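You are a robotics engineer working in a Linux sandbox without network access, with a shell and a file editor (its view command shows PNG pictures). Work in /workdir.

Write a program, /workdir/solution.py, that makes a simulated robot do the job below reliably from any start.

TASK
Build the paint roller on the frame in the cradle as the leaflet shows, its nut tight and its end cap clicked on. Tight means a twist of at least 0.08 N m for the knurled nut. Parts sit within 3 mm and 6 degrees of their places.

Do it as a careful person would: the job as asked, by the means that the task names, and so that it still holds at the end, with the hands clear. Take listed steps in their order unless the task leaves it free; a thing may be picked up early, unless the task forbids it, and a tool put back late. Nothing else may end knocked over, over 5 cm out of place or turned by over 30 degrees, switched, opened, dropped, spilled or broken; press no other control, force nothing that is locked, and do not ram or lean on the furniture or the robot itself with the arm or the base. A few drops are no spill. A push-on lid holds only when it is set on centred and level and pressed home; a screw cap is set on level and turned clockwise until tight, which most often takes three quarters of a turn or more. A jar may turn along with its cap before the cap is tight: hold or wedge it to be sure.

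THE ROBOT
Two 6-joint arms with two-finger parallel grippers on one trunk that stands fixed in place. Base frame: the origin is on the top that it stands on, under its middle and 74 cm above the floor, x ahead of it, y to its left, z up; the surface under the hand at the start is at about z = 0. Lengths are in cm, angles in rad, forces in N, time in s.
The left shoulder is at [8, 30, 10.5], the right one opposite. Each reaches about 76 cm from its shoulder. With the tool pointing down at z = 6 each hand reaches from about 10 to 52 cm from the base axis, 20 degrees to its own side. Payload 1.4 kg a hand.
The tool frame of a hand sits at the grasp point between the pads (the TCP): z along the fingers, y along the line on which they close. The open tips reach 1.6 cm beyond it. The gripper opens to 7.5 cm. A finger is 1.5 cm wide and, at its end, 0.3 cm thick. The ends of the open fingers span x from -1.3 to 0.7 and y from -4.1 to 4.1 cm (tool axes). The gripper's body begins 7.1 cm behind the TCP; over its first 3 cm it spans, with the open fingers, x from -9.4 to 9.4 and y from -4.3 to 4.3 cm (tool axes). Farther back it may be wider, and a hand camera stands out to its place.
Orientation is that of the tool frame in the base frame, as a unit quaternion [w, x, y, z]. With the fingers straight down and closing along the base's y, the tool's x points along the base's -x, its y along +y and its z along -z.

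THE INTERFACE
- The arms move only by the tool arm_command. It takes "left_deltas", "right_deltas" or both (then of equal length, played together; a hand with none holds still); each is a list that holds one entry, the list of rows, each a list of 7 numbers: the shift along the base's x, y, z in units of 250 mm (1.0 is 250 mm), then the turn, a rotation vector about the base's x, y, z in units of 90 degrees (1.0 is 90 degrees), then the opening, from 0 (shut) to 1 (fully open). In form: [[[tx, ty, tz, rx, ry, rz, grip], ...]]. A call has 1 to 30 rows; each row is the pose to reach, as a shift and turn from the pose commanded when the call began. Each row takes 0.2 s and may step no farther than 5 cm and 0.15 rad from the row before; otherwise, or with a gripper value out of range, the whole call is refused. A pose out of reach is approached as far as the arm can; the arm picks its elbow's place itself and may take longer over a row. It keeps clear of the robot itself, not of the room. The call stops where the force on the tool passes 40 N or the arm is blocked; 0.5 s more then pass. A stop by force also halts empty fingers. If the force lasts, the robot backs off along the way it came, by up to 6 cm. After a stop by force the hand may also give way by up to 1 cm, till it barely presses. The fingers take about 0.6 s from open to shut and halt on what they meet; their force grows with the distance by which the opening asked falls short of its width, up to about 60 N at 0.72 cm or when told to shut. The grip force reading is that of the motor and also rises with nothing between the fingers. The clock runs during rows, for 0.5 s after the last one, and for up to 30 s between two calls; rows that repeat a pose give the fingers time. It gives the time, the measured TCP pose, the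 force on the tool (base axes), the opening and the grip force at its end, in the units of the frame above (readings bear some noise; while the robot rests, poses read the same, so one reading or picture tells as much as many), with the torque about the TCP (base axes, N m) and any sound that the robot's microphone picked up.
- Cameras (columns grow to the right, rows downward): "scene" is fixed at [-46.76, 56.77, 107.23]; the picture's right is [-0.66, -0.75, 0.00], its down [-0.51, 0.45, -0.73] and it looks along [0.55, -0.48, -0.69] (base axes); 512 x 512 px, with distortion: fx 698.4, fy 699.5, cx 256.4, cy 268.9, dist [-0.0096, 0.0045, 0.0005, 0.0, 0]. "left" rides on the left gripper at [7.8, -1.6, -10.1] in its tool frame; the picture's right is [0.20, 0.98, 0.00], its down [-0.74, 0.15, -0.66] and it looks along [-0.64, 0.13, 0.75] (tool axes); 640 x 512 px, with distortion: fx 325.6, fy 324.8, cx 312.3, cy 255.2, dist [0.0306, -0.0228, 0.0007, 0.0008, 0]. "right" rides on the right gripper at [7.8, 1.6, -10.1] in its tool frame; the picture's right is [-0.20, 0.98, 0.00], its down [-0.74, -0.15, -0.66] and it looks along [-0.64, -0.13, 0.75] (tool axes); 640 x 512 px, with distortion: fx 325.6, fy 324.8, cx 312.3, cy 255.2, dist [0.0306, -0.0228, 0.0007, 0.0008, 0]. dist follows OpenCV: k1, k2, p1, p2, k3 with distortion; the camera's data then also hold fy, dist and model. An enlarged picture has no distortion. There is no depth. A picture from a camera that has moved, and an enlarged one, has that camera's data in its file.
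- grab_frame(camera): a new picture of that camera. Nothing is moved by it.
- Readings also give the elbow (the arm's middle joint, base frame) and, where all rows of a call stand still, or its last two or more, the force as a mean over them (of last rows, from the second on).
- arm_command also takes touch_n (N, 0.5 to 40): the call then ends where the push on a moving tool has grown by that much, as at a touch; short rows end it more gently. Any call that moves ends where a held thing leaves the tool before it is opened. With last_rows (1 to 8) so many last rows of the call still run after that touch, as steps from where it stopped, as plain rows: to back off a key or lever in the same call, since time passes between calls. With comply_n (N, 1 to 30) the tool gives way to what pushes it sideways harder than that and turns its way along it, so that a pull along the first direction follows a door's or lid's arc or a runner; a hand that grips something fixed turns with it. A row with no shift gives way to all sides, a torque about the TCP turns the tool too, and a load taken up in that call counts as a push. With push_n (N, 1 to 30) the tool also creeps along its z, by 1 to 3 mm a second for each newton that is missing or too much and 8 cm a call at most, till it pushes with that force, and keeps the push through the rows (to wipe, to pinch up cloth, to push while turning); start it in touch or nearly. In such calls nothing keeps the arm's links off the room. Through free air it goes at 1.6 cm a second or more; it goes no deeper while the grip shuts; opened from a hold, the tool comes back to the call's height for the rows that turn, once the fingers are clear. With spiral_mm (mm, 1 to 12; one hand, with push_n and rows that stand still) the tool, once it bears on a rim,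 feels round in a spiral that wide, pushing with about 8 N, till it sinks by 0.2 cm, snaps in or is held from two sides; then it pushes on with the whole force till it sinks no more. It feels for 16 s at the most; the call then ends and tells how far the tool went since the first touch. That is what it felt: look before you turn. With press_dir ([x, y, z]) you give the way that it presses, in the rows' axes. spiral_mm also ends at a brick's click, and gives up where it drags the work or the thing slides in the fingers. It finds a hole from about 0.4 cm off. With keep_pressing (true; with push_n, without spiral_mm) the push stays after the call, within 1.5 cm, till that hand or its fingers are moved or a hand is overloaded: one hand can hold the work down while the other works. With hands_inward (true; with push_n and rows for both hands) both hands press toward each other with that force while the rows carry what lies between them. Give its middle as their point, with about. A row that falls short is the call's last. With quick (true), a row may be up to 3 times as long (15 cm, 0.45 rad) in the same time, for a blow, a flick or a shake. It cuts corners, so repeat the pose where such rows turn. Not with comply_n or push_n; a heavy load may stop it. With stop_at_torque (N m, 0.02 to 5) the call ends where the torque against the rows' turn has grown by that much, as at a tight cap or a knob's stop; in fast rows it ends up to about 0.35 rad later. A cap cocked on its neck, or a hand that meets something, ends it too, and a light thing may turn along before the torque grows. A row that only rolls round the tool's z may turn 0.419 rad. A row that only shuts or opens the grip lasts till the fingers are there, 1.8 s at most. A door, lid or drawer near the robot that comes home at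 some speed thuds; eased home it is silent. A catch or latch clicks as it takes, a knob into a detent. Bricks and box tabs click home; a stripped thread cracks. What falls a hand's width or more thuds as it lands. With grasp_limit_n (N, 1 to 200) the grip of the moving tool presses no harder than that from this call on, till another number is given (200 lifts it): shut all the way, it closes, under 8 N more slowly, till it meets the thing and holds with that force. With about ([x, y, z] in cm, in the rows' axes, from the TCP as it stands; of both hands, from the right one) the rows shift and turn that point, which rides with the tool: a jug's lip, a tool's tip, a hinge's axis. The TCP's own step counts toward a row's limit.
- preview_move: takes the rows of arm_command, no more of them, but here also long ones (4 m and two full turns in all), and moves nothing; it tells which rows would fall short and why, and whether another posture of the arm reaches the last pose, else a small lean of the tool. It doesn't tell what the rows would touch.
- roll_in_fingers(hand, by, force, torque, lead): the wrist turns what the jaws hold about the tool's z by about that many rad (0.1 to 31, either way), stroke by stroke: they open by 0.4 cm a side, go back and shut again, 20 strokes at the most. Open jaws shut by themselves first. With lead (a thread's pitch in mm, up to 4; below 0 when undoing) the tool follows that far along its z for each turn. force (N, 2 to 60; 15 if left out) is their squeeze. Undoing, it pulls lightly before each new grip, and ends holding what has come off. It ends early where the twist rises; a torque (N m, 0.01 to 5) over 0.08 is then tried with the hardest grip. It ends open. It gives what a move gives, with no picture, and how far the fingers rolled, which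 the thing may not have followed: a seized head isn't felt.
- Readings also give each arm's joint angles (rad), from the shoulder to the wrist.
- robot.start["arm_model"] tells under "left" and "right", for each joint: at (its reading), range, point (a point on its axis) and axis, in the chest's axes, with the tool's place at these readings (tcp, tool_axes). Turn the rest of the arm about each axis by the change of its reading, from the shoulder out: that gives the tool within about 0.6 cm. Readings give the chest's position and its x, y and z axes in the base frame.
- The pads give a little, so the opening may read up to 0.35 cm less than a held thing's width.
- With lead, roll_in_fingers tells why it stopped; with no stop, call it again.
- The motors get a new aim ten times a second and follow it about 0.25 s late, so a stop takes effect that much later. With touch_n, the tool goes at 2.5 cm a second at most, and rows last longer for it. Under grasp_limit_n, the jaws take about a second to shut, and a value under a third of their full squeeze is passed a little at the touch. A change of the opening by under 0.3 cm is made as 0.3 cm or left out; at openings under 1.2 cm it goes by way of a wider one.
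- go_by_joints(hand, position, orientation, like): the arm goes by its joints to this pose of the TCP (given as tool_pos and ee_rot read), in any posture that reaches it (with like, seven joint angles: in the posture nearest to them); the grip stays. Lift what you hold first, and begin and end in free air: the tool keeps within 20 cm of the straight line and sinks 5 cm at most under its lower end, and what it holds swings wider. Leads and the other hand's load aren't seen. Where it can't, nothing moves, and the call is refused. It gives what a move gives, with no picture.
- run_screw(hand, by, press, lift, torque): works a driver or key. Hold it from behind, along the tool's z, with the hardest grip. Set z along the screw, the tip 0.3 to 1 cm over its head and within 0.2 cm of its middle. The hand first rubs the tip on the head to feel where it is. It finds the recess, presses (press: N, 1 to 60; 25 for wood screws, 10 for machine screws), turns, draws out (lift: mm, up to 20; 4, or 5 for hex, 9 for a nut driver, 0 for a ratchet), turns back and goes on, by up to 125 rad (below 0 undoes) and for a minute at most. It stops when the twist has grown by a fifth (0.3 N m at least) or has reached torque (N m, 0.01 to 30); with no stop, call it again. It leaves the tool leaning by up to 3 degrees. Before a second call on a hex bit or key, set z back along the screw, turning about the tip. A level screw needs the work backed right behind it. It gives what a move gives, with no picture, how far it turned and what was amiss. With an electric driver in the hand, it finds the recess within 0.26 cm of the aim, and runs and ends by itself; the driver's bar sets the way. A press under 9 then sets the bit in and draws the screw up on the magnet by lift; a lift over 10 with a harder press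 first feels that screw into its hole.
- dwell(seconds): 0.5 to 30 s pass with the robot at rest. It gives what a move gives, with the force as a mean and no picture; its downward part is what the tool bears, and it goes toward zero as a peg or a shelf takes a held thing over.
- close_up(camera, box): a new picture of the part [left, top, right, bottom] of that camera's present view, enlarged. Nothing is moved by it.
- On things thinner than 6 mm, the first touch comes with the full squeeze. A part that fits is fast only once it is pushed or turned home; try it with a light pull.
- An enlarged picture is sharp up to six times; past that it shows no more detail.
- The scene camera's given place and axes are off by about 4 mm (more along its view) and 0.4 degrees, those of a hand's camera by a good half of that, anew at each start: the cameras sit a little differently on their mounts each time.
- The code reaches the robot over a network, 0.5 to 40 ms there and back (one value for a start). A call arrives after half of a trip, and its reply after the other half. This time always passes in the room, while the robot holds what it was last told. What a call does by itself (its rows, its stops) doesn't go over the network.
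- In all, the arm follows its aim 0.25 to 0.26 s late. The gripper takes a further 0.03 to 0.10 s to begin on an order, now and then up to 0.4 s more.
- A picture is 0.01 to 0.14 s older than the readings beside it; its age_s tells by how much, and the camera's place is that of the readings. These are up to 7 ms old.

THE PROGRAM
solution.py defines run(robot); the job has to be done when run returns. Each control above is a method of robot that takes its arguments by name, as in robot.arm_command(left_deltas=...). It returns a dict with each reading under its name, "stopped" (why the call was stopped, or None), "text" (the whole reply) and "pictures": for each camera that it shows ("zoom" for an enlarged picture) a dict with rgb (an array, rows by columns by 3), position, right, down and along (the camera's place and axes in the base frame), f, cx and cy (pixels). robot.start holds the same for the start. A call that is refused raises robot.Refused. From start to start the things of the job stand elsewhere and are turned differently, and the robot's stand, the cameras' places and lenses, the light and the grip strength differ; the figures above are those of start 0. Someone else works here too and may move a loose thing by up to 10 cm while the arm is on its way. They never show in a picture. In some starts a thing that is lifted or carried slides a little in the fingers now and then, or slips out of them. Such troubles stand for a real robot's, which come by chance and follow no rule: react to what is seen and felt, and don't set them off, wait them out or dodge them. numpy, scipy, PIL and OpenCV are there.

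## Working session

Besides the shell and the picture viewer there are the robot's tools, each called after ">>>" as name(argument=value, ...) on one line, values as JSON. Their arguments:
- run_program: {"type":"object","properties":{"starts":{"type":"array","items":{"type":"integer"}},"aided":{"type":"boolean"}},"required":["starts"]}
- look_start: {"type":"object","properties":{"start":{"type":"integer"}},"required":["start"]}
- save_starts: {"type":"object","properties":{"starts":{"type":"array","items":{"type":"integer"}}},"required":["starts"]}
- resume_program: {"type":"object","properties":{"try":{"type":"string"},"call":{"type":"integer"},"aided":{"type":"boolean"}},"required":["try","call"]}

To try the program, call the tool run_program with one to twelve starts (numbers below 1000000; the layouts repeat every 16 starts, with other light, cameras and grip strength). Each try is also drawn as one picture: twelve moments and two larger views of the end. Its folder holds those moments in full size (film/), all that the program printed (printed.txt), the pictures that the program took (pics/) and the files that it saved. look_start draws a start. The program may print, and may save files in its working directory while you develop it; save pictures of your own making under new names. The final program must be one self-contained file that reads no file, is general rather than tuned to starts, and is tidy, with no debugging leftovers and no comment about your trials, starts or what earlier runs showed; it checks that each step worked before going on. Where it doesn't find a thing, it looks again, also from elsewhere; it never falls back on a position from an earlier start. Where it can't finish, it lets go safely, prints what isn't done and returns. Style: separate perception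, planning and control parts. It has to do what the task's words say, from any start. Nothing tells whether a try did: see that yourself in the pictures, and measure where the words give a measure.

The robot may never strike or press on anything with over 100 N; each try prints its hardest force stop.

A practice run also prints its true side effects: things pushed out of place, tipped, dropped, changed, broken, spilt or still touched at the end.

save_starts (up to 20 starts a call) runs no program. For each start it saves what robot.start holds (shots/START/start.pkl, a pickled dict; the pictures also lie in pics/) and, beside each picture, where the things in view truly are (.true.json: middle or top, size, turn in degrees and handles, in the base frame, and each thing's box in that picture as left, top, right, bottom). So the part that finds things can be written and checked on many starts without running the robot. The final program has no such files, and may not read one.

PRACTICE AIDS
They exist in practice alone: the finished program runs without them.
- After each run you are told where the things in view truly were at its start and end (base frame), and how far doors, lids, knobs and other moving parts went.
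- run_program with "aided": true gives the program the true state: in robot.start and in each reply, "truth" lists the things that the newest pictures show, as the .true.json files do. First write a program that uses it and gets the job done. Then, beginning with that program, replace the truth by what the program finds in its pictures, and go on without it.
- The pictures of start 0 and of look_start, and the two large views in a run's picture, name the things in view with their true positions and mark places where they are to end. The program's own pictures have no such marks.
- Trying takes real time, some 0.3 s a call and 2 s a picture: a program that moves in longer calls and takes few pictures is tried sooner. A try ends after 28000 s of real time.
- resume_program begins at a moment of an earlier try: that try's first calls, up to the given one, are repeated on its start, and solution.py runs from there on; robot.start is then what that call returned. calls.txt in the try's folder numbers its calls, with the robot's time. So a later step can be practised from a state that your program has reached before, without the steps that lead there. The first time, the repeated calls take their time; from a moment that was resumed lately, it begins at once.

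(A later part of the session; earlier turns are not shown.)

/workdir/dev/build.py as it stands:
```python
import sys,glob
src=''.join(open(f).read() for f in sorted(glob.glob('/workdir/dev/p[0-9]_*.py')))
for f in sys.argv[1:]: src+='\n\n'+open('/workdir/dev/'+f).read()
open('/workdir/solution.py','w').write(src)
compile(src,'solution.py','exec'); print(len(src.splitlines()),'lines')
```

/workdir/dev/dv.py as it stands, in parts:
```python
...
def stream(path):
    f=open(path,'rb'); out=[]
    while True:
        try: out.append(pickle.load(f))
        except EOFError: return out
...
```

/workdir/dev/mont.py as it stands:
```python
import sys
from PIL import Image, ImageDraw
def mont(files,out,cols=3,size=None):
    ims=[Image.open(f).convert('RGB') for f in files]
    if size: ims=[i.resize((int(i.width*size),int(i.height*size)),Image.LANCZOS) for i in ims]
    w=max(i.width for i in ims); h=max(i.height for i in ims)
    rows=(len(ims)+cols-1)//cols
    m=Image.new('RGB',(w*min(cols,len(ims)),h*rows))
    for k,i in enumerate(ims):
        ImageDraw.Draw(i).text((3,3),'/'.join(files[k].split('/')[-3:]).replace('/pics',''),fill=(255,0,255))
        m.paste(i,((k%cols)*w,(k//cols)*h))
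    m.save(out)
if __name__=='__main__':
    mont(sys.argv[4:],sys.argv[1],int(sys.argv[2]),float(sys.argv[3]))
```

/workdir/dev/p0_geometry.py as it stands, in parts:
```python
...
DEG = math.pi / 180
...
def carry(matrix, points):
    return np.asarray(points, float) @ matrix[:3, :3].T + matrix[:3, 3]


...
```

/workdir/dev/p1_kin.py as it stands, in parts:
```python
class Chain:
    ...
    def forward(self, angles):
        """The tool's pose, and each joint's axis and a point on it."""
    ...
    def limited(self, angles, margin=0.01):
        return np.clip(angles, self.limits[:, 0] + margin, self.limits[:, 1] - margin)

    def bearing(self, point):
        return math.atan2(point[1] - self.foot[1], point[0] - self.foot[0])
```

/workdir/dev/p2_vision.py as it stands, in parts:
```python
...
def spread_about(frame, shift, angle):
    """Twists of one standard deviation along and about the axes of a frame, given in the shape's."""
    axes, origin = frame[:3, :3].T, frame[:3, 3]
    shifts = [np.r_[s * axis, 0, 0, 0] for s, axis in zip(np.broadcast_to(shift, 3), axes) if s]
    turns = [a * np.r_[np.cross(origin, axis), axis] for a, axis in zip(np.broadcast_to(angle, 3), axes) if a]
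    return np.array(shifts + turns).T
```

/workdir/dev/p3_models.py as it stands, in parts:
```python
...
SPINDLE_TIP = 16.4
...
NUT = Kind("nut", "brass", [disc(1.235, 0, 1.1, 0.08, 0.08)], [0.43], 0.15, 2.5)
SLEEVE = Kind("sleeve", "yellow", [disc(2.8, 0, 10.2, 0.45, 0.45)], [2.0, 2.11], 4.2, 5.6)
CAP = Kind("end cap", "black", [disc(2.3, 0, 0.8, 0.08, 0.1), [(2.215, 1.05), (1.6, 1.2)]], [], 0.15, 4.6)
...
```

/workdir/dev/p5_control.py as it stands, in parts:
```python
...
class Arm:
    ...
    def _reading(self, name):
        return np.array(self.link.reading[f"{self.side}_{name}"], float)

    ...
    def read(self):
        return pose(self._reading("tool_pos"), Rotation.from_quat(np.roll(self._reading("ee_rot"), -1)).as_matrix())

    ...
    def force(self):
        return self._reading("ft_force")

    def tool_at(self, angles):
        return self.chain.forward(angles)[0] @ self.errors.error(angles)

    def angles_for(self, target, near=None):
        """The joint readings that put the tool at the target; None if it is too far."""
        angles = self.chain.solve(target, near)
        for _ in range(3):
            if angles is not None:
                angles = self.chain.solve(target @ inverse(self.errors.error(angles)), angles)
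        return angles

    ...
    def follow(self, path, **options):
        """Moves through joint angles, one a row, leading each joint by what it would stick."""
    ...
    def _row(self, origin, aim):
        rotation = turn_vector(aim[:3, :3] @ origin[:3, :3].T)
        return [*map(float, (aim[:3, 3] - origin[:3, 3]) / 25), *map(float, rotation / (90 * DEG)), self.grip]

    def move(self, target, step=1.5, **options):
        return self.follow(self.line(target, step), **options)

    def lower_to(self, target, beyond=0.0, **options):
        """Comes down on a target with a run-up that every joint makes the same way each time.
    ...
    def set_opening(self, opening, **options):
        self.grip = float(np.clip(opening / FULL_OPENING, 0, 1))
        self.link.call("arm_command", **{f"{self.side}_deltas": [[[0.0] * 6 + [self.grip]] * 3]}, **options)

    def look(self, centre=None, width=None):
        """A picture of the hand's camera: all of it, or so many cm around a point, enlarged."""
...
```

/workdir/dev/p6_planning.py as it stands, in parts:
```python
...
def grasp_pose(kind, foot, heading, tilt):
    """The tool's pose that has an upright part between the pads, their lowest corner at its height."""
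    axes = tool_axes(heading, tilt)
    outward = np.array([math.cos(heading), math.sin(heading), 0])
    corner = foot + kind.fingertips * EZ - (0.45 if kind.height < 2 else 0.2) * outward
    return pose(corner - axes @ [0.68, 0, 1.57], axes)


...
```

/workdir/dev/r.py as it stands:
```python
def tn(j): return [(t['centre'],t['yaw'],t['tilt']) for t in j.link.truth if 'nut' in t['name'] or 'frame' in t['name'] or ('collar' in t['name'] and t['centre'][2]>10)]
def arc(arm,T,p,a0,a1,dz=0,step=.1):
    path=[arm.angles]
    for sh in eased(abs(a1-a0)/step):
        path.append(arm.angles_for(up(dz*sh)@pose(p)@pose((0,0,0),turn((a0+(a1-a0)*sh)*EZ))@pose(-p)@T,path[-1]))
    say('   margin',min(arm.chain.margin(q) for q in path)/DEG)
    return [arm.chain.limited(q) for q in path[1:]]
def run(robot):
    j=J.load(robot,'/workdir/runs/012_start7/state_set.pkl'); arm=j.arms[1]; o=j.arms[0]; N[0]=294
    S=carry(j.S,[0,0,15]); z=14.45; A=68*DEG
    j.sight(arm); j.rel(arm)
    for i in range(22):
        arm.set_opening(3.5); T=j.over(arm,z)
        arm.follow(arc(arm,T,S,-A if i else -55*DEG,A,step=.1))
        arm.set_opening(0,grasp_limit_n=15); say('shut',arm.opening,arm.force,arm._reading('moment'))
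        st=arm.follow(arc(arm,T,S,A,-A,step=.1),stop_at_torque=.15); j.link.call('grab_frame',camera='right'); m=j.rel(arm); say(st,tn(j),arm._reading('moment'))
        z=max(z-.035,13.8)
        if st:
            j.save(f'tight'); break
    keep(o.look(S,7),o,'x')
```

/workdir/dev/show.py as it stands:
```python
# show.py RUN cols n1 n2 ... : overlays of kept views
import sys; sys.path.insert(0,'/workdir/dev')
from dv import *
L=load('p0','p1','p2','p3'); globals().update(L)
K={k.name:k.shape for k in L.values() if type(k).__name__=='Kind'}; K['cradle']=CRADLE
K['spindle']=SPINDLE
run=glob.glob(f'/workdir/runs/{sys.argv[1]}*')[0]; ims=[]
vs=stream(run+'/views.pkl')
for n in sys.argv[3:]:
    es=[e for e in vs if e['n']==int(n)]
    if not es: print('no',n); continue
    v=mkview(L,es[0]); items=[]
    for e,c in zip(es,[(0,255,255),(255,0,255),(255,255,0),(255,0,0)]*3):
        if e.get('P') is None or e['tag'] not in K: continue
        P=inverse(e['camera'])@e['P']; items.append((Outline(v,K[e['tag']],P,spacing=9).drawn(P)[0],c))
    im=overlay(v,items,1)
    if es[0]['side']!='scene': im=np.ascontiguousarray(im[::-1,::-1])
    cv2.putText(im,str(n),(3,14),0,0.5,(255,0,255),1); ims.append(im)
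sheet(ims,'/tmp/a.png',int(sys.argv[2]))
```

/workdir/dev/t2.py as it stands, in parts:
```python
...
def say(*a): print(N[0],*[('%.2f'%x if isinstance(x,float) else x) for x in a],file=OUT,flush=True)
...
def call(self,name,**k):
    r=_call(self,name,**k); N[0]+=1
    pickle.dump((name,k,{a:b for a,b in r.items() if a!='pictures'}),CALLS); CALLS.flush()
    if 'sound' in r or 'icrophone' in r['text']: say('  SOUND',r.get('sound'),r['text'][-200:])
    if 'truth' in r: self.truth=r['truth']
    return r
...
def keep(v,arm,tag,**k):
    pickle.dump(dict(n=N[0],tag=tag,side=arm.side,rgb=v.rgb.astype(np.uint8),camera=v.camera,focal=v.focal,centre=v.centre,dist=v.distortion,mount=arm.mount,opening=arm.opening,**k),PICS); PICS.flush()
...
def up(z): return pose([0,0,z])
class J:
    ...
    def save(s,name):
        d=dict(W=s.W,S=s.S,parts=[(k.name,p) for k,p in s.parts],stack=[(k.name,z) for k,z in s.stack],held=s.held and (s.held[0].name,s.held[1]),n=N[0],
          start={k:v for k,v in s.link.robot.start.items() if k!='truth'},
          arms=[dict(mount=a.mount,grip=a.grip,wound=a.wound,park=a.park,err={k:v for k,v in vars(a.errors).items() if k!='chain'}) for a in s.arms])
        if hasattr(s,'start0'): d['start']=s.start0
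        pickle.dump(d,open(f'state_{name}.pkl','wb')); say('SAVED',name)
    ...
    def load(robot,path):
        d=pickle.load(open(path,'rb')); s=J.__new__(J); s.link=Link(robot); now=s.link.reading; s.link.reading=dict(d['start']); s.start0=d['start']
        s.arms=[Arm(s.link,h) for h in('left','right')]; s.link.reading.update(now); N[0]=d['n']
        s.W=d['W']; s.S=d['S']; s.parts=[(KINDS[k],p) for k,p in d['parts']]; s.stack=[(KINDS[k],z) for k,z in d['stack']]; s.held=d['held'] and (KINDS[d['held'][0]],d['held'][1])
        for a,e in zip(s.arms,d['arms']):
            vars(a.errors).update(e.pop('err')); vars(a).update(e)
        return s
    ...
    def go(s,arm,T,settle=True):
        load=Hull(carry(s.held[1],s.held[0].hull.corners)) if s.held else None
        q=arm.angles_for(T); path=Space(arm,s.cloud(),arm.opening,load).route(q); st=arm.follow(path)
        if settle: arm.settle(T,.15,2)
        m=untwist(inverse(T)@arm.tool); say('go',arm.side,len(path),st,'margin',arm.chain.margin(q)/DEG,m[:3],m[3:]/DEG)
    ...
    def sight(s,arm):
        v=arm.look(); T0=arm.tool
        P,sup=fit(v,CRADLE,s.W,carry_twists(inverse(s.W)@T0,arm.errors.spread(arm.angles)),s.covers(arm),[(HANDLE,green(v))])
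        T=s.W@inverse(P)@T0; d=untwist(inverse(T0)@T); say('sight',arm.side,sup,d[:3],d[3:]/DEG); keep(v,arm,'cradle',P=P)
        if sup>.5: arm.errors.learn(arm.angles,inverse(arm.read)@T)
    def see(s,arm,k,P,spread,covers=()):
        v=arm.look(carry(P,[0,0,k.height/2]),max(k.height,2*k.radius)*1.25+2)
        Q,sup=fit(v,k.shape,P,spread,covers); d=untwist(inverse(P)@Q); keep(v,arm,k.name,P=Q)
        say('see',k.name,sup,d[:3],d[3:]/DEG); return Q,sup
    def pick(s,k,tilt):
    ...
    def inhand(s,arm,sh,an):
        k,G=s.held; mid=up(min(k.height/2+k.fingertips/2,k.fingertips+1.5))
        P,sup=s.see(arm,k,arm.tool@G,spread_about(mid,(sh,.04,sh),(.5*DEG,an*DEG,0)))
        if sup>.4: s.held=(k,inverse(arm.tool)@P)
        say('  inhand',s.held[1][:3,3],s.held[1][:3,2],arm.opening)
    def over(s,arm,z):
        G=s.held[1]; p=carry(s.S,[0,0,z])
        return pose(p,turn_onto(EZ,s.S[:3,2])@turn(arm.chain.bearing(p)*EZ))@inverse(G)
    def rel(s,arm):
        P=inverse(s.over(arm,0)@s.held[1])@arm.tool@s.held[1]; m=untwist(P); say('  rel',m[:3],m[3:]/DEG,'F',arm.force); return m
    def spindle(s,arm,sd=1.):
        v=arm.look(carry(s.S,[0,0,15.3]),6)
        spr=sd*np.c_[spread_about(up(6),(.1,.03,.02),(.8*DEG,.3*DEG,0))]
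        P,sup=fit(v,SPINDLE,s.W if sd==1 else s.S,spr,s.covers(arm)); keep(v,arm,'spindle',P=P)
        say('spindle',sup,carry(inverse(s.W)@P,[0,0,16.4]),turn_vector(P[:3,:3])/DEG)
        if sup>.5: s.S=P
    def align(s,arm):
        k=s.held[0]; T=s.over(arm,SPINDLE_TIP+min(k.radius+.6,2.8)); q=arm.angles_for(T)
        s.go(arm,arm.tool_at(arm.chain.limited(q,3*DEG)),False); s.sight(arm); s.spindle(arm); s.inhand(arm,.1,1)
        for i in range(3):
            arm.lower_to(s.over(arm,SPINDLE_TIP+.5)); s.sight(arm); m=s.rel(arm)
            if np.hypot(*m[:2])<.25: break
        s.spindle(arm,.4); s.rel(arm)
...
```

```bash
cd /workdir; grep -v -e sight -e margin $(ls -d runs/* | tail -1)/out.txt | cut -c1-220
```

```text
295   rel [ 0.09  0.14 14.65] [ -0.25  -1.19 -54.99] F [ 0.1 -2.3 -0.2]
298 shut 2.38 [ 0.2 -0.1  2.8] [ 0.   -0.01 -0.04]
300   rel [-0.    0.15 14.35] [ -0.35  -1.3  -67.39] F [-2.  -2.4 -3.4]
300 None [([24.8, 0.9, 13.3], -69.0, 1), ([24.8, 0.9, 14.8], 35.0, 1), ([36.1, 1.0, 9.3], 0.0, 1)] [0.   0.01 0.02]
303 shut 2.42 [-2.  -1.9 -0.1] [-0.04 -0.07 -0.06]
305   rel [ 0.07  0.16 14.41] [ -0.39  -1.14 -67.41] F [-1.6 -2.7  0.4]
305 None [([25.0, 0.9, 13.4], -69.0, 0), ([25.1, 0.9, 14.8], -100.0, 0), ([36.3, 0.9, 9.3], 0.0, 0)] [0.09 0.01 0.03]
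308 shut 2.38 [0.7 0.7 2.5] [-0.01  0.02 -0.05]
310   rel [ 0.1   0.18 14.25] [ -0.52  -1.48 -67.05] F [-1.2 -2.6 -0.3]
310 None [([24.9, 0.9, 13.3], -69.0, 1), ([24.9, 1.0, 14.7], 126.0, 1), ([36.2, 1.0, 9.3], 0.0, 1)] [-0.01  0.08  0.06]
313 shut 2.42 [0.3 0.3 2.3] [-0.02 -0.03 -0.05]
315   rel [ 0.07  0.26 14.32] [ -0.28  -1.63 -67.35] F [ 0.6 -1.2  1.3]
315 None [([25.0, 0.9, 13.3], -69.0, 1), ([25.0, 1.0, 14.6], -9.0, 1), ([36.3, 1.0, 9.3], 0.0, 1)] [0.03 0.05 0.06]
318 shut 2.38 [-0.7 -1.5 -0.3] [ 0.01 -0.02 -0.06]
320   rel [-0.02  0.07 14.26] [ -0.39  -1.56 -67.26] F [1.3 1.8 4.5]
320 None [([24.9, 0.9, 13.3], -69.0, 1), ([24.9, 0.9, 14.6], -143.0, 1), ([36.2, 1.0, 9.3], 0.0, 1)] [-0.03  0.02  0.04]
323 shut 2.42 [-1.6 -1.2  0.8] [-0.01 -0.03 -0.01]
325   rel [ 0.05  0.23 14.2 ] [ -0.38  -1.57 -67.37] F [-0.8 -2.7 -0.3]
325 None [([24.9, 0.9, 13.3], -69.0, 1), ([24.9, 0.9, 14.6], 82.0, 1), ([36.2, 1.0, 9.3], 0.0, 1)] [0.   0.03 0.05]
328 shut 2.38 [-0.7 -1.3 -0.5] [ 0.02 -0.02 -0.03]
330   rel [ 0.06  0.17 14.17] [ -0.56  -1.6  -67.27] F [-1.  -3.  -0.7]
330 None [([24.9, 0.9, 13.3], -69.0, 1), ([25.0, 0.9, 14.5], -53.0, 1), ([36.2, 1.0, 9.3], 0.0, 1)] [0.05 0.   0.06]
333 shut 2.42 [-2.1 -2.4 -0.3] [ 0.02 -0.08 -0.05]
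335   rel [ 0.11  0.1  14.24] [ -0.65  -1.13 -67.55] F [-1.9 -3.2 -0.6]
335 None [([25.0, 0.9, 13.4], -69.0, 0), ([25.0, 0.9, 14.6], 172.0, 0), ([36.2, 1.0, 9.3], 0.0, 0)] [ 0.05 -0.02  0.06]
338 shut 2.38 [0.4 0.9 2.1] [ 0.   -0.01  0.01]
340   rel [ 0.04  0.09 14.1 ] [ -0.84  -1.58 -67.18] F [-0.4  0.3  0.1]
340 None [([24.9, 0.9, 13.3], -69.0, 1), ([24.9, 0.9, 14.5], 38.0, 1), ([36.2, 1.0, 9.3], 0.0, 1)] [ 0.05 -0.01  0.06]
343 shut 2.44 [-1.  -1.5  0.1] [ 0.   -0.02 -0.02]
345   rel [-0.94  1.58 14.28] [  2.21   2.24 -54.06] F [0.3 1.1 1.5]
345 stopped in row 25 (right hand): the held thing left the tool; the commanded pose is now the measured one [([25.0, 1.2, 13.4], -69.0, 1), ([25.1, 1.2, 14.5], 11.0, 1), ([36.3, 1.0, 9.3], 0.0, 1)] [ 0.01 -0.03 -0.03]
345 SAVED tight
```

```bash
cd /workdir; python3 - <<'E'
import sys; sys.path.insert(0,'dev')
from dv import *
c=stream('runs/015_start7/calls.pkl')
for e in c[-8:-2]:
    if e[0]=='arm_command':
        print(len(list(e[1].values())[0][0]),{k:v for k,v in e[1].items() if 'delta' not in k}); print('\n'.join(l for l in e[2]['text'].split('\n') if not l.startswith(('left','chest'))))
E
ls runs/015_start7/pics | tail -8; python3 dev/mont.py /tmp/a.png 2 1 $(ls runs/015_start7/pics/*.png | tail -3)
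```

```text
29 {'stop_at_torque': 0.15}
t: 592.5
right_tool_pos: [24.35, 1.43, 16.09]
right_ee_rot: [0.16, 0.1, 0.982, 0.013]
right_ft_force: [-0.4, 0.3, 0.1]
right_moment: [0.05, -0.01, 0.06]
right_width: 2.38
right_grasp_force: 15.0
right_joint angles: [1.061, 0.276, 0.0, 1.351, 1.36, 1.854, 1.241]
right_elbow: [10.5, -22.0, 35.91]
right joints allow a turn about the tool's z of: [0.698, -3.491]
3 {}
t: 593.8
right_tool_pos: [24.37, 1.47, 16.22]
right_ee_rot: [0.161, 0.107, 0.981, 0.013]
right_ft_force: [-1.1, -4.0, -2.0]
right_mean force: [-0.6, -1.8, -0.77]
right_moment: [0.04, 0.03, 0.04]
right_width: 3.48
right_grasp_force: 0.1
right_joint angles: [1.061, 0.278, 0.0, 1.344, 1.367, 1.859, 1.257]
right_elbow: [10.5, -22.0, 35.91]
right joints allow a turn about the tool's z of: [0.698, -3.491]
29 {}
t: 600.2
right_tool_pos: [25.01, 0.64, 15.95]
right_ee_rot: [-0.082, 0.868, -0.47, -0.139]
right_ft_force: [-1.3, -2.1, -0.4]
right_moment: [-0.03, -0.04, -0.01]
right_width: 3.48
right_grasp_force: 0.0
right_joint angles: [0.99, 0.29, 0.0, 1.337, 1.37, 1.281, -1.138]
right_elbow: [11.19, -22.03, 35.79]
right joints allow a turn about the tool's z of: [3.316, -0.873]
3 {'grasp_limit_n': 15}
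t: 601.9
right_tool_pos: [24.94, 0.7, 15.9]
right_ee_rot: [-0.079, 0.87, -0.467, -0.14]
right_ft_force: [-1.0, -1.5, 0.1]
right_mean force: [-1.01, -1.21, -0.29]
right_moment: [0.0, -0.02, -0.02]
right_width: 2.44
right_grasp_force: 9.3
right_joint angles: [0.991, 0.295, 0.0, 1.33, 1.377, 1.279, -1.143]
right_elbow: [11.3, -21.9, 35.8]
right joints allow a turn about the tool's z of: [3.316, -0.873]
29 {'stop_at_torque': 0.15}
t: 610.5
right_tool_pos: [22.67, 1.28, 16.28]
right_ee_rot: [0.122, -0.013, 0.992, 0.034]
right_ft_force: [0.3, 1.1, 1.5]
right_moment: [0.01, -0.03, -0.03]
right_width: 0.0
right_grasp_force: 42.1
right_joint angles: [1.059, 0.248, 0.0, 1.381, 1.332, 1.747, 1.018]
right_elbow: [10.1, -22.6, 36.09]
right joints allow a turn about the tool's z of: [1.047, -3.142]
stopped in row 25 (right hand): the held thing left the tool; the commanded pose is now the measured one
383_right.json
383_right.png
389_right.json
389_right.png
394_right.json
394_right.png
395_zoom.json
395_zoom.png
```

View /tmp/a.png

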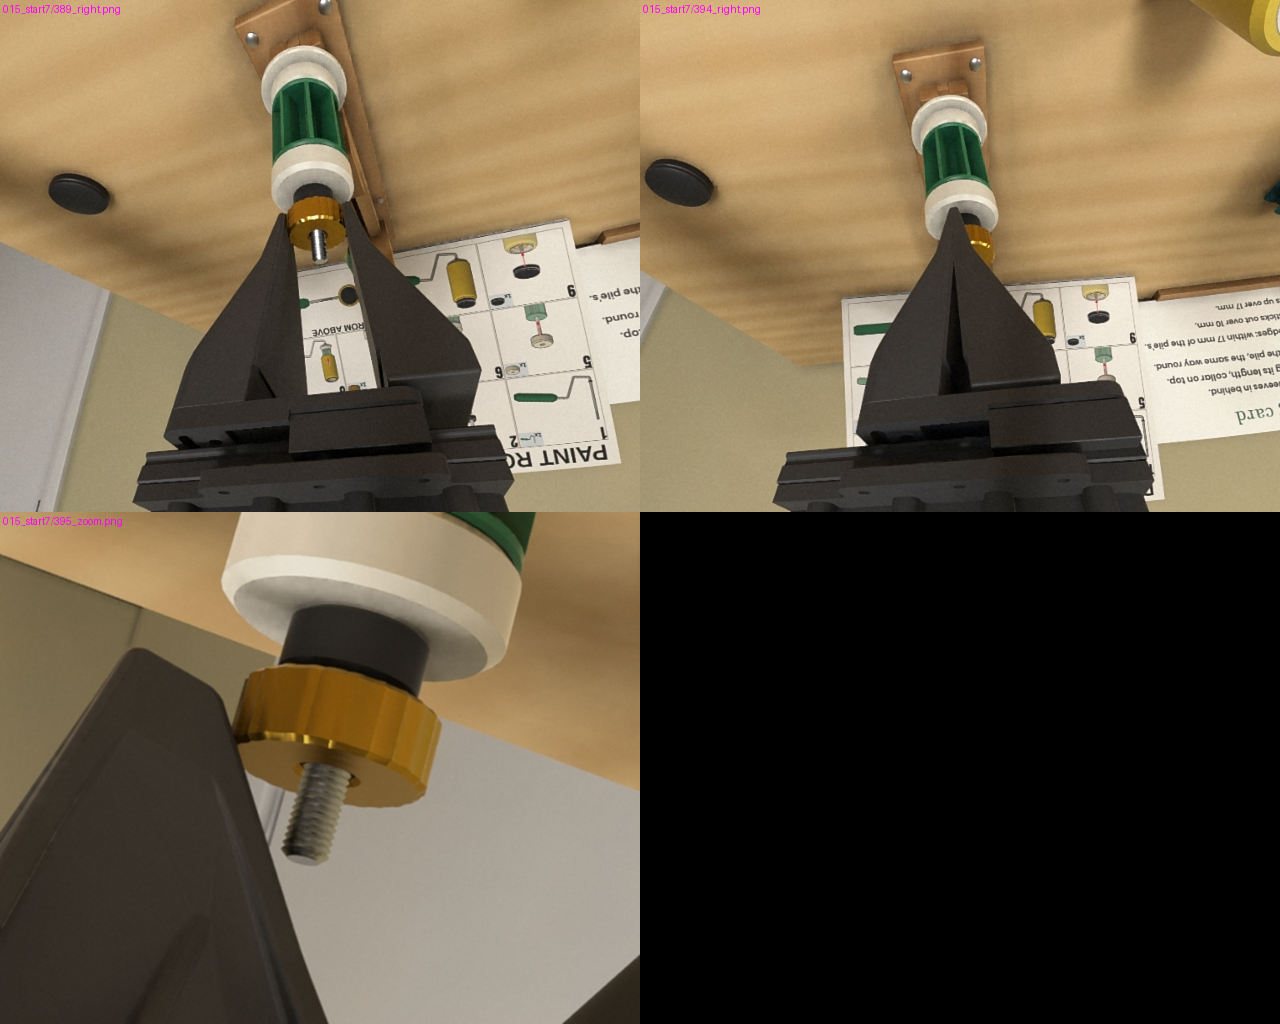

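```bash
cd /workdir; grep -n "" runs/015_start7/calls.txt | sed -n '338,347p' | cut -c1-120; python3 - <<'E'
s=open('dev/r.py').read()
a=s.index('def run')
s=s[:a]+'''def run(robot):
    j=J.load(robot,'/workdir/runs/015_start7/state_tight.pkl'); arm=j.arms[1]; o=j.arms[0]; N[0]=343
    S=carry(j.S,[0,0,15]); z=14.13; A=68*DEG; T=j.over(arm,z); arm.wound=-arm.wound
    j.link.call('dwell',seconds=1); say(arm.opening,j.link.reading['right_grasp_force'])
    a=A
    for i in range(12):
        b=a-6*DEG
        st=arm.follow(arc(arm,T,S,a,b,step=.05)); a=b; j.link.call('grab_frame',camera='right'); m=j.rel(arm); say(st,tn(j)[1],arm._reading('moment'),arm.opening,j.link.reading['right_grasp_force'])
        if st: break
    keep(o.look(S,7),o,'x')
'''
open('dev/r.py','w').write(s)
E
python3 dev/build.py t2.py r.py
```

```text
338:338 585.3 s arm_command
339:339 592.5 s arm_command
340:340 592.5 s grab_frame
341:341 593.8 s arm_command
342:342 600.2 s arm_command
343:343 601.9 s arm_command
344:344 610.5 s arm_command
345:345 610.5 s grab_frame
346:346 610.5 s close_up
947 lines
```

>>> resume_program(try="015_start7", call=343, aided=true)

```text
start 7: the program ran to its end; ended at 617 s after 26 calls; force stops 0; side effects: roller nut is still touched; picture: runs/016_start7/film.png
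truly, at the start (base frame, cm): spindle collar middle [38.5, -17.6, 0.5], turned -133.0 degrees; spindle collar middle [40.1, 10.5, 0.5], turned -13.0 degrees; flanged roller hub middle [13.8, 5.9, 0.9], turned -9.0 degrees; roller cage middle [19.9, -11.2, 2.4], turned -117.0 degrees; plain roller hub middle [39.6, -10.9, 0.7], turned -58.0 degrees; roller sleeve middle [17.9, 15.9, 5.1], turned 11.0 degrees; knurled nut middle [28.2, -11.7, 0.6], turned -8.0 degrees; roller end cap middle [29.1, -22.4, 0.6], turned 113.0 degrees; folded teal t-shirt middle [33.7, 42.5, 3.1], turned -89.0 degrees; folded teal t-shirt middle [34.0, 42.9, 1.0], turned -91.0 degrees; roller frame middle [36.2, 1.0, 9.3], turned 0.0 degrees; leaflet middle [63.4, 2.4, 13.3], turned -96.0 degrees
truly, at the end (base frame, cm): spindle collar middle [24.9, 0.9, 13.6], turned -69.0 degrees; flanged roller hub middle [24.8, 1.0, 6.1], turned 12.0 degrees; roller cage middle [24.8, 1.0, 9.4], turned -111.0 degrees; plain roller hub middle [24.9, 0.9, 12.5], turned 1.0 degrees; roller sleeve middle [17.9, 15.9, 5.1], turned 11.0 degrees; knurled nut middle [24.9, 0.9, 14.8], turned 11.0 degrees; roller end cap middle [29.1, -22.4, 0.6], turned 113.0 degrees; roller frame middle [36.1, 1.0, 9.4], turned 0.0 degrees; folded teal t-shirt middle [33.7, 42.5, 3.1], turned -89.0 degrees; folded teal t-shirt middle [34.0, 42.9, 1.0], turned -91.0 degrees; leaflet middle [63.4, 2.4, 13.3], turned -96.0 degrees
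```

```bash
cd /workdir; grep -v -e sight -e margin $(ls -d runs/* | tail -1)/out.txt | cut -c1-220
```

```text
344 2.44 9.60
346   rel [ 0.06  0.11 14.1 ] [ 0.64  0.7  62.96] F [2.8 3.1 3.3]
346 None ([24.8, 1.1, 14.5], 33.0, 1) [0.02 0.01 0.1 ] 2.44 9.60
348   rel [-0.01 -0.07 14.08] [ 0.73  0.77 55.54] F [2.5 2.1 3.5]
348 None ([24.8, 1.1, 14.5], 31.0, 1) [ 0.   -0.01  0.08] 2.44 9.10
350   rel [-0.07  0.07 14.07] [ 0.45  0.62 49.95] F [-0.9 -0.6 -3.1]
350 None ([24.8, 1.0, 14.5], 30.0, 0) [-0.03  0.    0.07] 2.38 13.40
352   rel [-0.03  0.03 14.11] [ 0.66  0.44 44.14] F [ 1.3  2.5 -0.4]
352 None ([24.8, 1.1, 14.5], 25.0, 0) [0.03 0.03 0.16] 2.38 13.50
354   rel [-0.04  0.   14.17] [ 0.61  0.19 37.81] F [1.7 2.5 0.6]
354 None ([24.8, 1.1, 14.5], 20.0, 0) [-0.02 -0.02  0.14] 2.38 13.30
356   rel [-0.06  0.05 14.13] [ 0.2   0.45 31.9 ] F [1.4 2.1 0.9]
356 None ([24.8, 1.1, 14.5], 15.0, 0) [-0.01 -0.04  0.2 ] 2.38 13.30
358   rel [-0.    0.05 14.1 ] [ 0.36  0.46 26.11] F [2.1 3.1 0.4]
358 None ([24.8, 1.2, 14.5], 11.0, 1) [ 0.   -0.03  0.25] 2.40 13.60
360   rel [-0.04  0.01 14.17] [ 0.37  0.55 19.95] F [1.9 1.9 0.2]
360 None ([24.8, 1.2, 14.5], 11.0, 1) [0.02 0.   0.22] 2.44 15.40
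362   rel [-0.14 -0.05 14.12] [ 0.38  0.23 13.24] F [-0.2  1.  -0.8]
362 None ([24.8, 0.9, 14.5], 11.0, 1) [0.   0.   0.16] 2.44 16.60
364   rel [-0.03  0.03 14.17] [-0.08  0.16  7.57] F [ 1.4  0.6 -1.6]
364 None ([24.9, 0.9, 14.6], 12.0, 1) [0.01 0.08 0.08] 2.42 14.70
366   rel [-0.01  0.03 14.06] [0.01 0.02 1.67] F [ 2.3  2.6 -0.1]
366 None ([24.8, 0.8, 14.5], 12.0, 1) [-0.01  0.05  0.16] 2.38 13.10
368   rel [ 0.07 -0.02 14.35] [-0.28 -0.27 -3.65] F [-0.2 -1.5 -3.5]
368 None ([24.9, 0.9, 14.8], 11.0, 1) [0.05 0.03 0.24] 2.40 13.30
```

```bash
cd /workdir
python3 - <<'E'
s=open('dev/r.py').read()
a=s.index('def run')
s=s[:a]+'''def tt(j,*names): return [(t['name'][-6:],t['centre'],t['tilt']) for t in j.link.truth if any(n in t['name'] for n in names)]
def run(robot):
    j=J.load(robot,'/workdir/runs/015_start7/state_tight.pkl'); arm=j.arms[1]; o=j.arms[0]; N[0]=369
    arm.set_opening(4.5); j.held=None; j.stack.append((NUT,13.85)); arm.move(up(4)@arm.tool); j.sight(arm); j.spindle(arm)
    arm=j.pick(SLEEVE,25*DEG); o=j.arms[arm is j.arms[0]]; j.save('sleeve')
    T=j.over(arm,SPINDLE_TIP+2); q=arm.angles_for(T)
    j.go(arm,arm.tool_at(arm.chain.limited(q,3*DEG)),False); j.sight(arm); j.spindle(arm); j.inhand(arm,.1,1); j.rel(arm)
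    for i in range(2):
        arm.lower_to(j.over(arm,SPINDLE_TIP+.5)); j.sight(arm); m=j.rel(arm); say(tt(j,'sleeve','nut'))
    keep(o.look(),o,'x')
    for z in (14.5,13.3,12,10,8,6.2,5.3,5):
        say(arm.move(j.over(arm,z),.5,touch_n=12)); j.sight(arm); j.rel(arm); say(tt(j,'sleeve','nut','flange'))
    arm.set_opening(7.5); j.held=None; j.stack.append((SLEEVE,5.3))
    T=arm.tool; arm.move(up(19.5-T[2,3])@T); j.sight(arm); j.spindle(arm); say(tt(j,'sleeve','nut','flange'))
    arm=j.pick(CAP,16*DEG); o=j.arms[arm is j.arms[0]]
    j.align(arm); j.save('cap'); say(tt(j,'cap','nut'))
    keep(o.look(carry(j.S,[0,0,16]),9),o,'x')
    arm.lower_to(j.over(arm,SPINDLE_TIP+.5),1.1); j.sight(arm); j.inhand(arm,.1,1); m=j.rel(arm); say(tt(j,'cap','nut'))
    keep(o.look(carry(j.S,[0,0,16]),9),o,'x')
'''
open('dev/r.py','w').write(s)
E
python3 dev/build.py t2.py r.py; tail -1 runs/016_start7/calls.txt
```

```text
956 lines
369 617.0 s close_up
```

>>> resume_program(try="016_start7", call=369, aided=true)

```text
start 7: the program ran to its end; ended at 700 s after 71 calls; force stops 0; side effects: roller cap is still touched; picture: runs/017_start7/film.png
truly, at the start (base frame, cm): spindle collar middle [38.5, -17.6, 0.5], turned -133.0 degrees; spindle collar middle [40.1, 10.5, 0.5], turned -13.0 degrees; flanged roller hub middle [13.8, 5.9, 0.9], turned -9.0 degrees; roller cage middle [19.9, -11.2, 2.4], turned -117.0 degrees; plain roller hub middle [39.6, -10.9, 0.7], turned -58.0 degrees; roller sleeve middle [17.9, 15.9, 5.1], turned 11.0 degrees; knurled nut middle [28.2, -11.7, 0.6], turned -8.0 degrees; roller end cap middle [29.1, -22.4, 0.6], turned 113.0 degrees; folded teal t-shirt middle [33.7, 42.5, 3.1], turned -89.0 degrees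; folded teal t-shirt middle [34.0, 42.9, 1.0], turned -91.0 degrees; roller frame middle [36.2, 1.0, 9.3], turned 0.0 degrees; leaflet middle [63.4, 2.4, 13.3], turned -96.0 degrees
truly, at the end (base frame, cm): roller sleeve middle [25.1, 0.8, 10.3], turned 4.0 degrees; knurled nut middle [25.0, 0.8, 14.5], turned 12.0 degrees; roller end cap middle [25.0, 0.7, 16.2], turned 153.0 degrees; roller frame middle [36.3, 1.0, 9.3], turned 0.0 degrees; folded teal t-shirt middle [33.7, 42.5, 3.1], turned -89.0 degrees; folded teal t-shirt middle [34.0, 42.9, 1.0], turned -91.0 degrees; leaflet middle [63.4, 2.4, 13.3], turned -96.0 degrees
```

```bash
cd /workdir; cat $(ls -d runs/* | tail -1)/out.txt | cut -c1-180
```

```text
372 sight right 0.79 [0.01 0.13 0.01] [ 0.12 -0.13 -0.13]
373 spindle 0.89 [ 0.03  0.17 16.4 ] [-0.91  0.05  0.  ]
374 go right 19 None margin 5.40 [ 0.32 -0.03 -0.06] [0.67 0.36 0.18]
375 grasp sleeve 4.00 0.00
376 go left 7 None margin 25.28 [-0.12  0.02 -0.09] [ 0.1  -0.18  0.69]
377 sight left 0.71 [0.03 0.02 0.07] [-0.07 -0.04  0.08]
378 see sleeve 0.70 [-0.17  0.04  0.07] [ 0.14  0.15 -0.  ]
380 see sleeve 0.63 [ 0.26 -0.18  0.01] [-0.22 -0.01  0.  ]
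380   at [-1.52  0.07 -3.75] [ 0.42 -0.67 -0.58] [ 0.2 -1.6  0.8]
382 see sleeve 0.67 [ 0.01 -0.01 -0.02] [-0.16 -0.08  0.  ]
382   at [-1.61  0.05 -3.73] [ 0.34 -0.9  -0.51] [-0.9 -1.   0.6]
383 shut 5.50 16.10
385 see sleeve 0.62 [-0.05  0.02  0.13] [ 0.22 -0.21 -0.  ]
385   inhand [4.02 0.02 8.99] [-0.43 -0.   -0.9 ] 5.50
385 SAVED sleeve
386 go left 14 None margin 3.00 [ 0.2  -0.01 -0.25] [0.11 0.24 0.49]
387 sight left 0.74 [ 0.01  0.   -0.08] [-0.06 -0.02 -0.07]
388 spindle 0.68 [-0.05 -0.06 16.4 ] [ 0.33 -0.08  0.  ]
389 see sleeve 0.64 [ 0.01 -0.   -0.03] [-0.03  0.11 -0.  ]
389   inhand [4.02 0.02 9.02] [-0.43 -0.   -0.9 ] 5.50
389   rel [ 1.    0.29 18.93] [-0.59 -3.32 -0.17] F [-1.2  2.5 -3.6]
391 sight left 0.79 [ 0.08 -0.05 -0.05] [0.09 0.09 0.07]
391   rel [-0.12 -0.19 16.85] [-0.33  0.5  -0.56] F [ 1.8 -2.3  2.6]
391 [('sleeve', [24.8, 0.8, 21.8], 1), ('ed nut', [24.9, 0.9, 14.5], 1)]
393 sight left 0.83 [ 0.05 -0.03 -0.05] [0.04 0.06 0.03]
393   rel [-0.11  0.04 16.94] [ 0.1  -0.21 -0.19] F [ 2.2 -2.7  1.8]
393 [('sleeve', [25.0, 0.9, 21.8], 1), ('ed nut', [24.9, 0.9, 14.5], 1)]
395 None
396 sight left 0.80 [ 0.03  0.03 -0.01] [-0.01 -0.09  0.04]
396   rel [-0.05 -0.05 14.42] [-0.13  0.11 -0.06] F [ 0.7 -2.5  2.1]
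396 [('er hub', [24.9, 1.0, 5.7], 1), ('sleeve', [24.9, 0.8, 19.3], 1), ('ed nut', [24.9, 0.9, 14.5], 1)]
397 None
398 sight left 0.80 [ 0.01 -0.08 -0.03] [ 0.24  0.03 -0.01]
398   rel [-0.13 -0.05 13.28] [-0.15  0.23 -0.11] F [ 1.9 -2.9  1.8]
398 [('er hub', [24.9, 1.0, 5.7], 1), ('sleeve', [24.9, 0.9, 18.1], 1), ('ed nut', [24.9, 0.9, 14.5], 1)]
399 None
400 sight left 0.83 [ 0.02  0.01 -0.01] [0.06 0.02 0.04]
400   rel [-0.02 -0.05 12.18] [-0.19  0.25 -0.17] F [ 2.4 -3.1  1.4]
400 [('er hub', [24.9, 1.0, 5.7], 1), ('sleeve', [25.0, 0.8, 17.0], 1), ('ed nut', [24.9, 0.9, 14.5], 1)]
401 None
402 sight left 0.83 [ 0.06  0.07 -0.02] [-0.01  0.   -0.01]
402   rel [-0.11  0.06  9.92] [ 0.18  0.05 -0.07] F [ 1.8 -2.1  2.1]
402 [('er hub', [24.9, 1.0, 5.7], 0), ('sleeve', [25.0, 0.9, 14.8], 1), ('ed nut', [24.9, 1.0, 14.5], 0)]
403 None
404 sight left 0.83 [-0.01 -0.07 -0.02] [-0.09  0.04  0.21]
404   rel [-0.01 -0.09  7.96] [-0.18  0.04 -0.13] F [ 0.5 -1.7  1.8]
404 [('er hub', [24.9, 0.9, 5.7], 1), ('sleeve', [25.0, 0.8, 12.8], 1), ('ed nut', [24.9, 0.8, 14.5], 1)]
405 None
406 sight left 0.82 [ 0.06 -0.07 -0.01] [0.26 0.03 0.  ]
406   rel [-0.12  0.02  6.2 ] [-0.12 -0.12  0.09] F [ 0.6 -2.5  0.6]
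406 [('er hub', [25.0, 1.0, 5.7], 0), ('sleeve', [25.0, 1.0, 11.0], 1), ('ed nut', [24.9, 0.9, 14.5], 1)]
407 None
408 sight left 0.82 [-0.01  0.14 -0.08] [-0.12 -0.09 -0.28]
408   rel [-0.06  0.02  5.47] [0.03 0.12 0.12] F [-0.1  0.1  5.5]
408 [('er hub', [25.1, 1.0, 5.7], 1), ('sleeve', [25.1, 0.9, 10.3], 1), ('ed nut', [25.0, 0.8, 14.5], 1)]
409 None
410 sight left 0.83 [-0.05 -0.06 -0.06] [-0.   -0.06  0.09]
410   rel [ 0.21 -0.02  5.48] [ 0.08 -0.89 -0.12] F [-1.1  1.8 11.4]
410 [('er hub', [25.1, 0.9, 5.7], 2), ('sleeve', [25.1, 0.8, 10.3], 2), ('ed nut', [25.0, 0.7, 14.4], 1)]
413 sight left 0.85 [-0.02  0.08  0.08] [-0.15 -0.15 -0.08]
414 spindle 0.76 [-0.19 -0.14 16.4 ] [ 0.72 -0.24 -0.  ]
414 [('er hub', [25.0, 0.9, 5.7], 1), ('sleeve', [25.0, 0.8, 10.3], 1), ('ed nut', [25.0, 0.7, 14.5], 1)]
415 go left 18 None margin 4.49 [0.45 0.13 0.  ] [-0.53  1.34 -0.41]
416 grasp end cap 4.00 0.00
419 go right 10 None margin 43.61 [-0.23 -0.    0.02] [-0.01 -0.45  0.4 ]
420 sight right 0.93 [ 0.01 -0.11 -0.08] [ 0.06 -0.47 -0.04]
421 see end cap 0.64 [-0.05 -0.16  0.14] [-0.2 -0.1 -0. ]
423 see end cap 0.61 [-0.07  0.12  0.01] [-0.36 -0.02 -0.  ]
423   at [ 0.03 -0.16 -0.53] [-0.21  0.42 -0.4 ] [-0.2 -1.2  0.8]
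425 see end cap 0.60 [ 0.02 -0.06 -0.01] [-0.33 -0.05 -0.  ]
425   at [-0.03  0.04 -0.08] [0.08 0.01 0.14] [0.2 0.4 1.9]
426 shut 4.46 32.10
428 see end cap 0.63 [0.07 0.02 0.09] [-0.09 -0.1  -0.  ]
428   inhand [0.22 0.02 1.86] [-0.27  0.   -0.96] 4.46
429 go right 17 None margin 8.07 [-0.01  0.26 -0.07] [-0.33  0.28  0.22]
430 sight right 0.78 [ 0.07  0.02 -0.07] [0.06 0.07 0.03]
431 spindle 0.71 [ 0.06 -0.26 16.39] [ 1.37  0.09 -0.  ]
432 see end cap 0.62 [-0.  0.  0.] [-0.02  0.04 -0.  ]
432   inhand [0.22 0.02 1.86] [-0.28  0.   -0.96] 4.46
434 sight right 0.84 [0.04 0.02 0.06] [-0.16  0.01  0.13]
434   rel [-0.18  0.04 16.61] [-0.09  0.53 -0.29] F [2.1 2.  1.6]
435 spindle 0.00 [ 0.06 -0.26 16.39] [ 1.37  0.09 -0.  ]
435   rel [-0.18  0.04 16.61] [-0.09  0.53 -0.29] F [2.1 2.  1.6]
435 SAVED cap
435 [('ed nut', [25.0, 0.7, 14.5], 1), ('nd cap', [25.0, 0.7, 16.9], 1)]
438 sight right 0.84 [ 0.01  0.04 -0.01] [-0.01  0.06 -0.24]
439 see end cap 0.53 [-0.01 -0.    0.01] [-0.    0.05  0.  ]
439   inhand [0.23 0.02 1.85] [-0.28  0.   -0.96] 4.46
439   rel [-0.16  0.04 15.92] [ 0.07  0.27 -0.39] F [0.8 1.3 3. ]
439 [('ed nut', [25.0, 0.8, 14.5], 1), ('nd cap', [25.0, 0.7, 16.2], 1)]
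```

```bash
cd /workdir; python3 - <<'E'
import sys; sys.path.insert(0,'dev')
from dv import *
c=stream('runs/017_start7/calls.pkl')
for n in (379,381):
    e=c[n-370]
    print(e[0],len(list(e[1].values())[0][0])); print('\n'.join(l for l in e[2]['text'].split('\n') if not l.startswith(('right','chest'))))
E
python3 dev/show.py 017 3 382 393 394 425 436 440
```

```text
arm_command 15
t: 631.0
left_tool_pos: [17.87, 16.53, 9.72]
left_ee_rot: [0.193, 0.41, 0.886, -0.098]
left_ft_force: [0.2, -1.6, 0.8]
left_moment: [0.04, 0.0, 0.02]
left_width: 7.44
left_grasp_force: 0.1
left_joint angles: [0.829, -0.623, 0.0, 2.377, 0.949, 1.541, -0.031]
left_elbow: [-3.1, 39.9, 31.9]
left hand out of reach, approached as far as the arm can: row 6 (row 6: the arm would meet the robot's body; short by 0.9 cm and 0.0 rad)
left joints allow a turn about the tool's z of: [0.0, -2.094]
arm_command 10
t: 632.0
left_tool_pos: [17.92, 16.44, 9.72]
left_ee_rot: [0.195, 0.41, 0.885, -0.098]
left_ft_force: [-0.9, -1.0, 0.6]
left_moment: [0.03, 0.02, 0.02]
left_width: 7.44
left_grasp_force: 0.0
left_joint angles: [0.829, -0.623, 0.0, 2.379, 0.946, 1.541, -0.031]
left_elbow: [-3.0, 39.93, 32.01]
left hand out of reach, approached as far as the arm can: row 1 (row 1: the arm would meet the robot's body; short by 0.6 cm and 0.017 rad)
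left joints allow a turn about the tool's z of: [0.0, -2.094]
```

View /tmp/a.png

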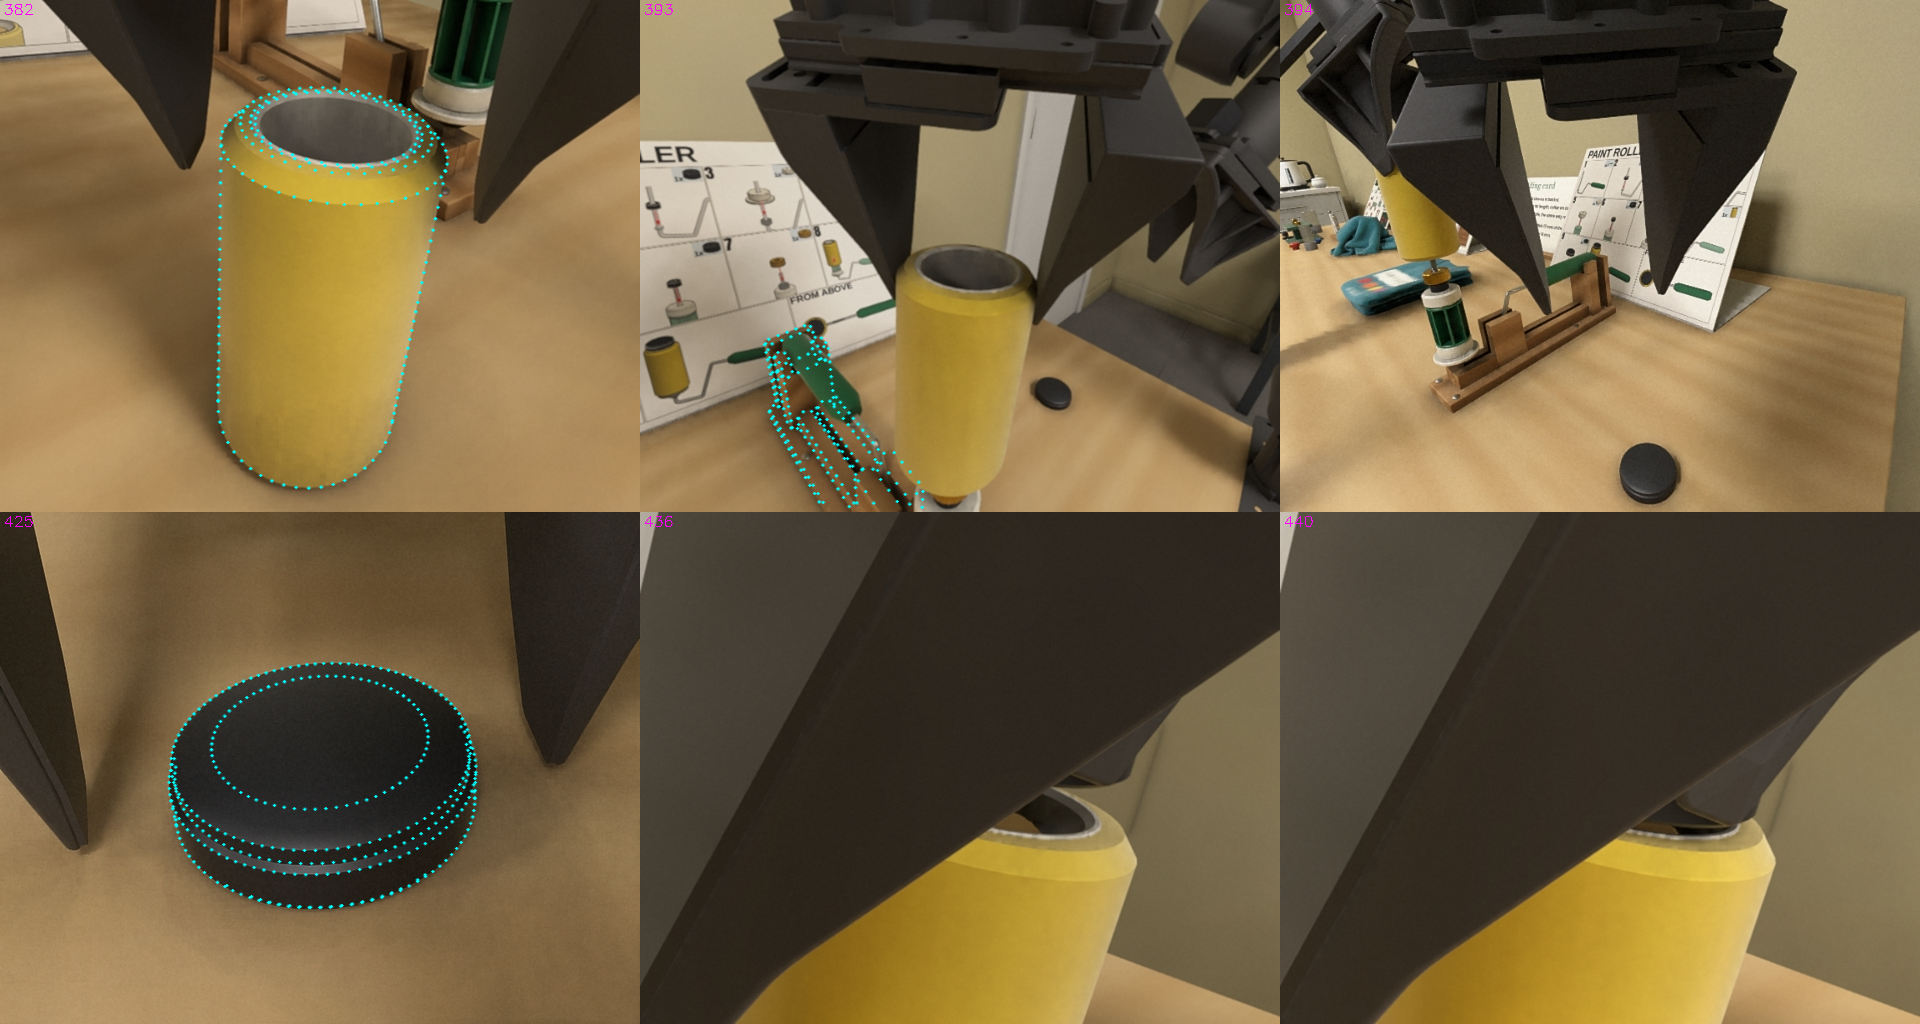

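```bash
cd /workdir
python3 - <<'E'
s=open('dev/r.py').read()
a=s.index('def run')
s=s[:a]+'''def run(robot):
    j=J.load(robot,'/workdir/runs/017_start7/state_cap.pkl'); arm=j.arms[1]; o=j.arms[0]; N[0]=440
    o.set_opening(7.5)
    j.sight(arm); j.rel(arm)
    for i in range(9):
        r=j.link.call('arm_command',right_deltas=[[[0,0,-.2/25,0,0,0,0]]*2]); j.sight(arm); j.rel(arm); say(tt(j,'cap','sleeve'),[l for l in r['text'].split('\\n') if not l.startswith(('left','right','chest','t:'))],[k for k in r if not k.startswith(('left','right','chest'))])
        if arm.force[2]>30: break
    j.inhand(arm,.1,1)
    keep(o.look(carry(j.S,[0,0,16]),9),o,'x')
    arm.move(up(.1)@arm.tool); j.sight(arm); j.rel(arm)
    arm.set_opening(7); j.held=None; arm.move(up(3)@arm.tool); j.sight(arm); say(tt(j,'cap','sleeve'))
    j.see(arm,CAP,j.S@up(15.4),spread_about(np.eye(4),(.1,.1,.3),(1*DEG,1*DEG,0)))
    j.go(arm,arm.park)
    keep(o.look(carry(j.S,[0,0,16]),9),o,'x')
    for p,d in (([17.9,15.9,0],0),([17.9,15.9,0],60),([17.9,15.9,0],-60),([9.2,3.6,0],0)):
        p=np.array(p); T=grasp_pose(SLEEVE,p,o.chain.bearing(p)+d*DEG,25*DEG)
        r=j.link.call('preview_move',left_deltas=[[o._row(o.read,o.chain.forward(o.angles_for(up(z)@T))[0]) for z in (10,0)]])
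        say({k:v for k,v in r.items() if k not in ('pictures','truth')})
'''
open('dev/r.py','w').write(s)
E
python3 dev/build.py t2.py r.py; tail -1 runs/017_start7/calls.txt
```

```text
956 lines
440 699.8 s close_up
```

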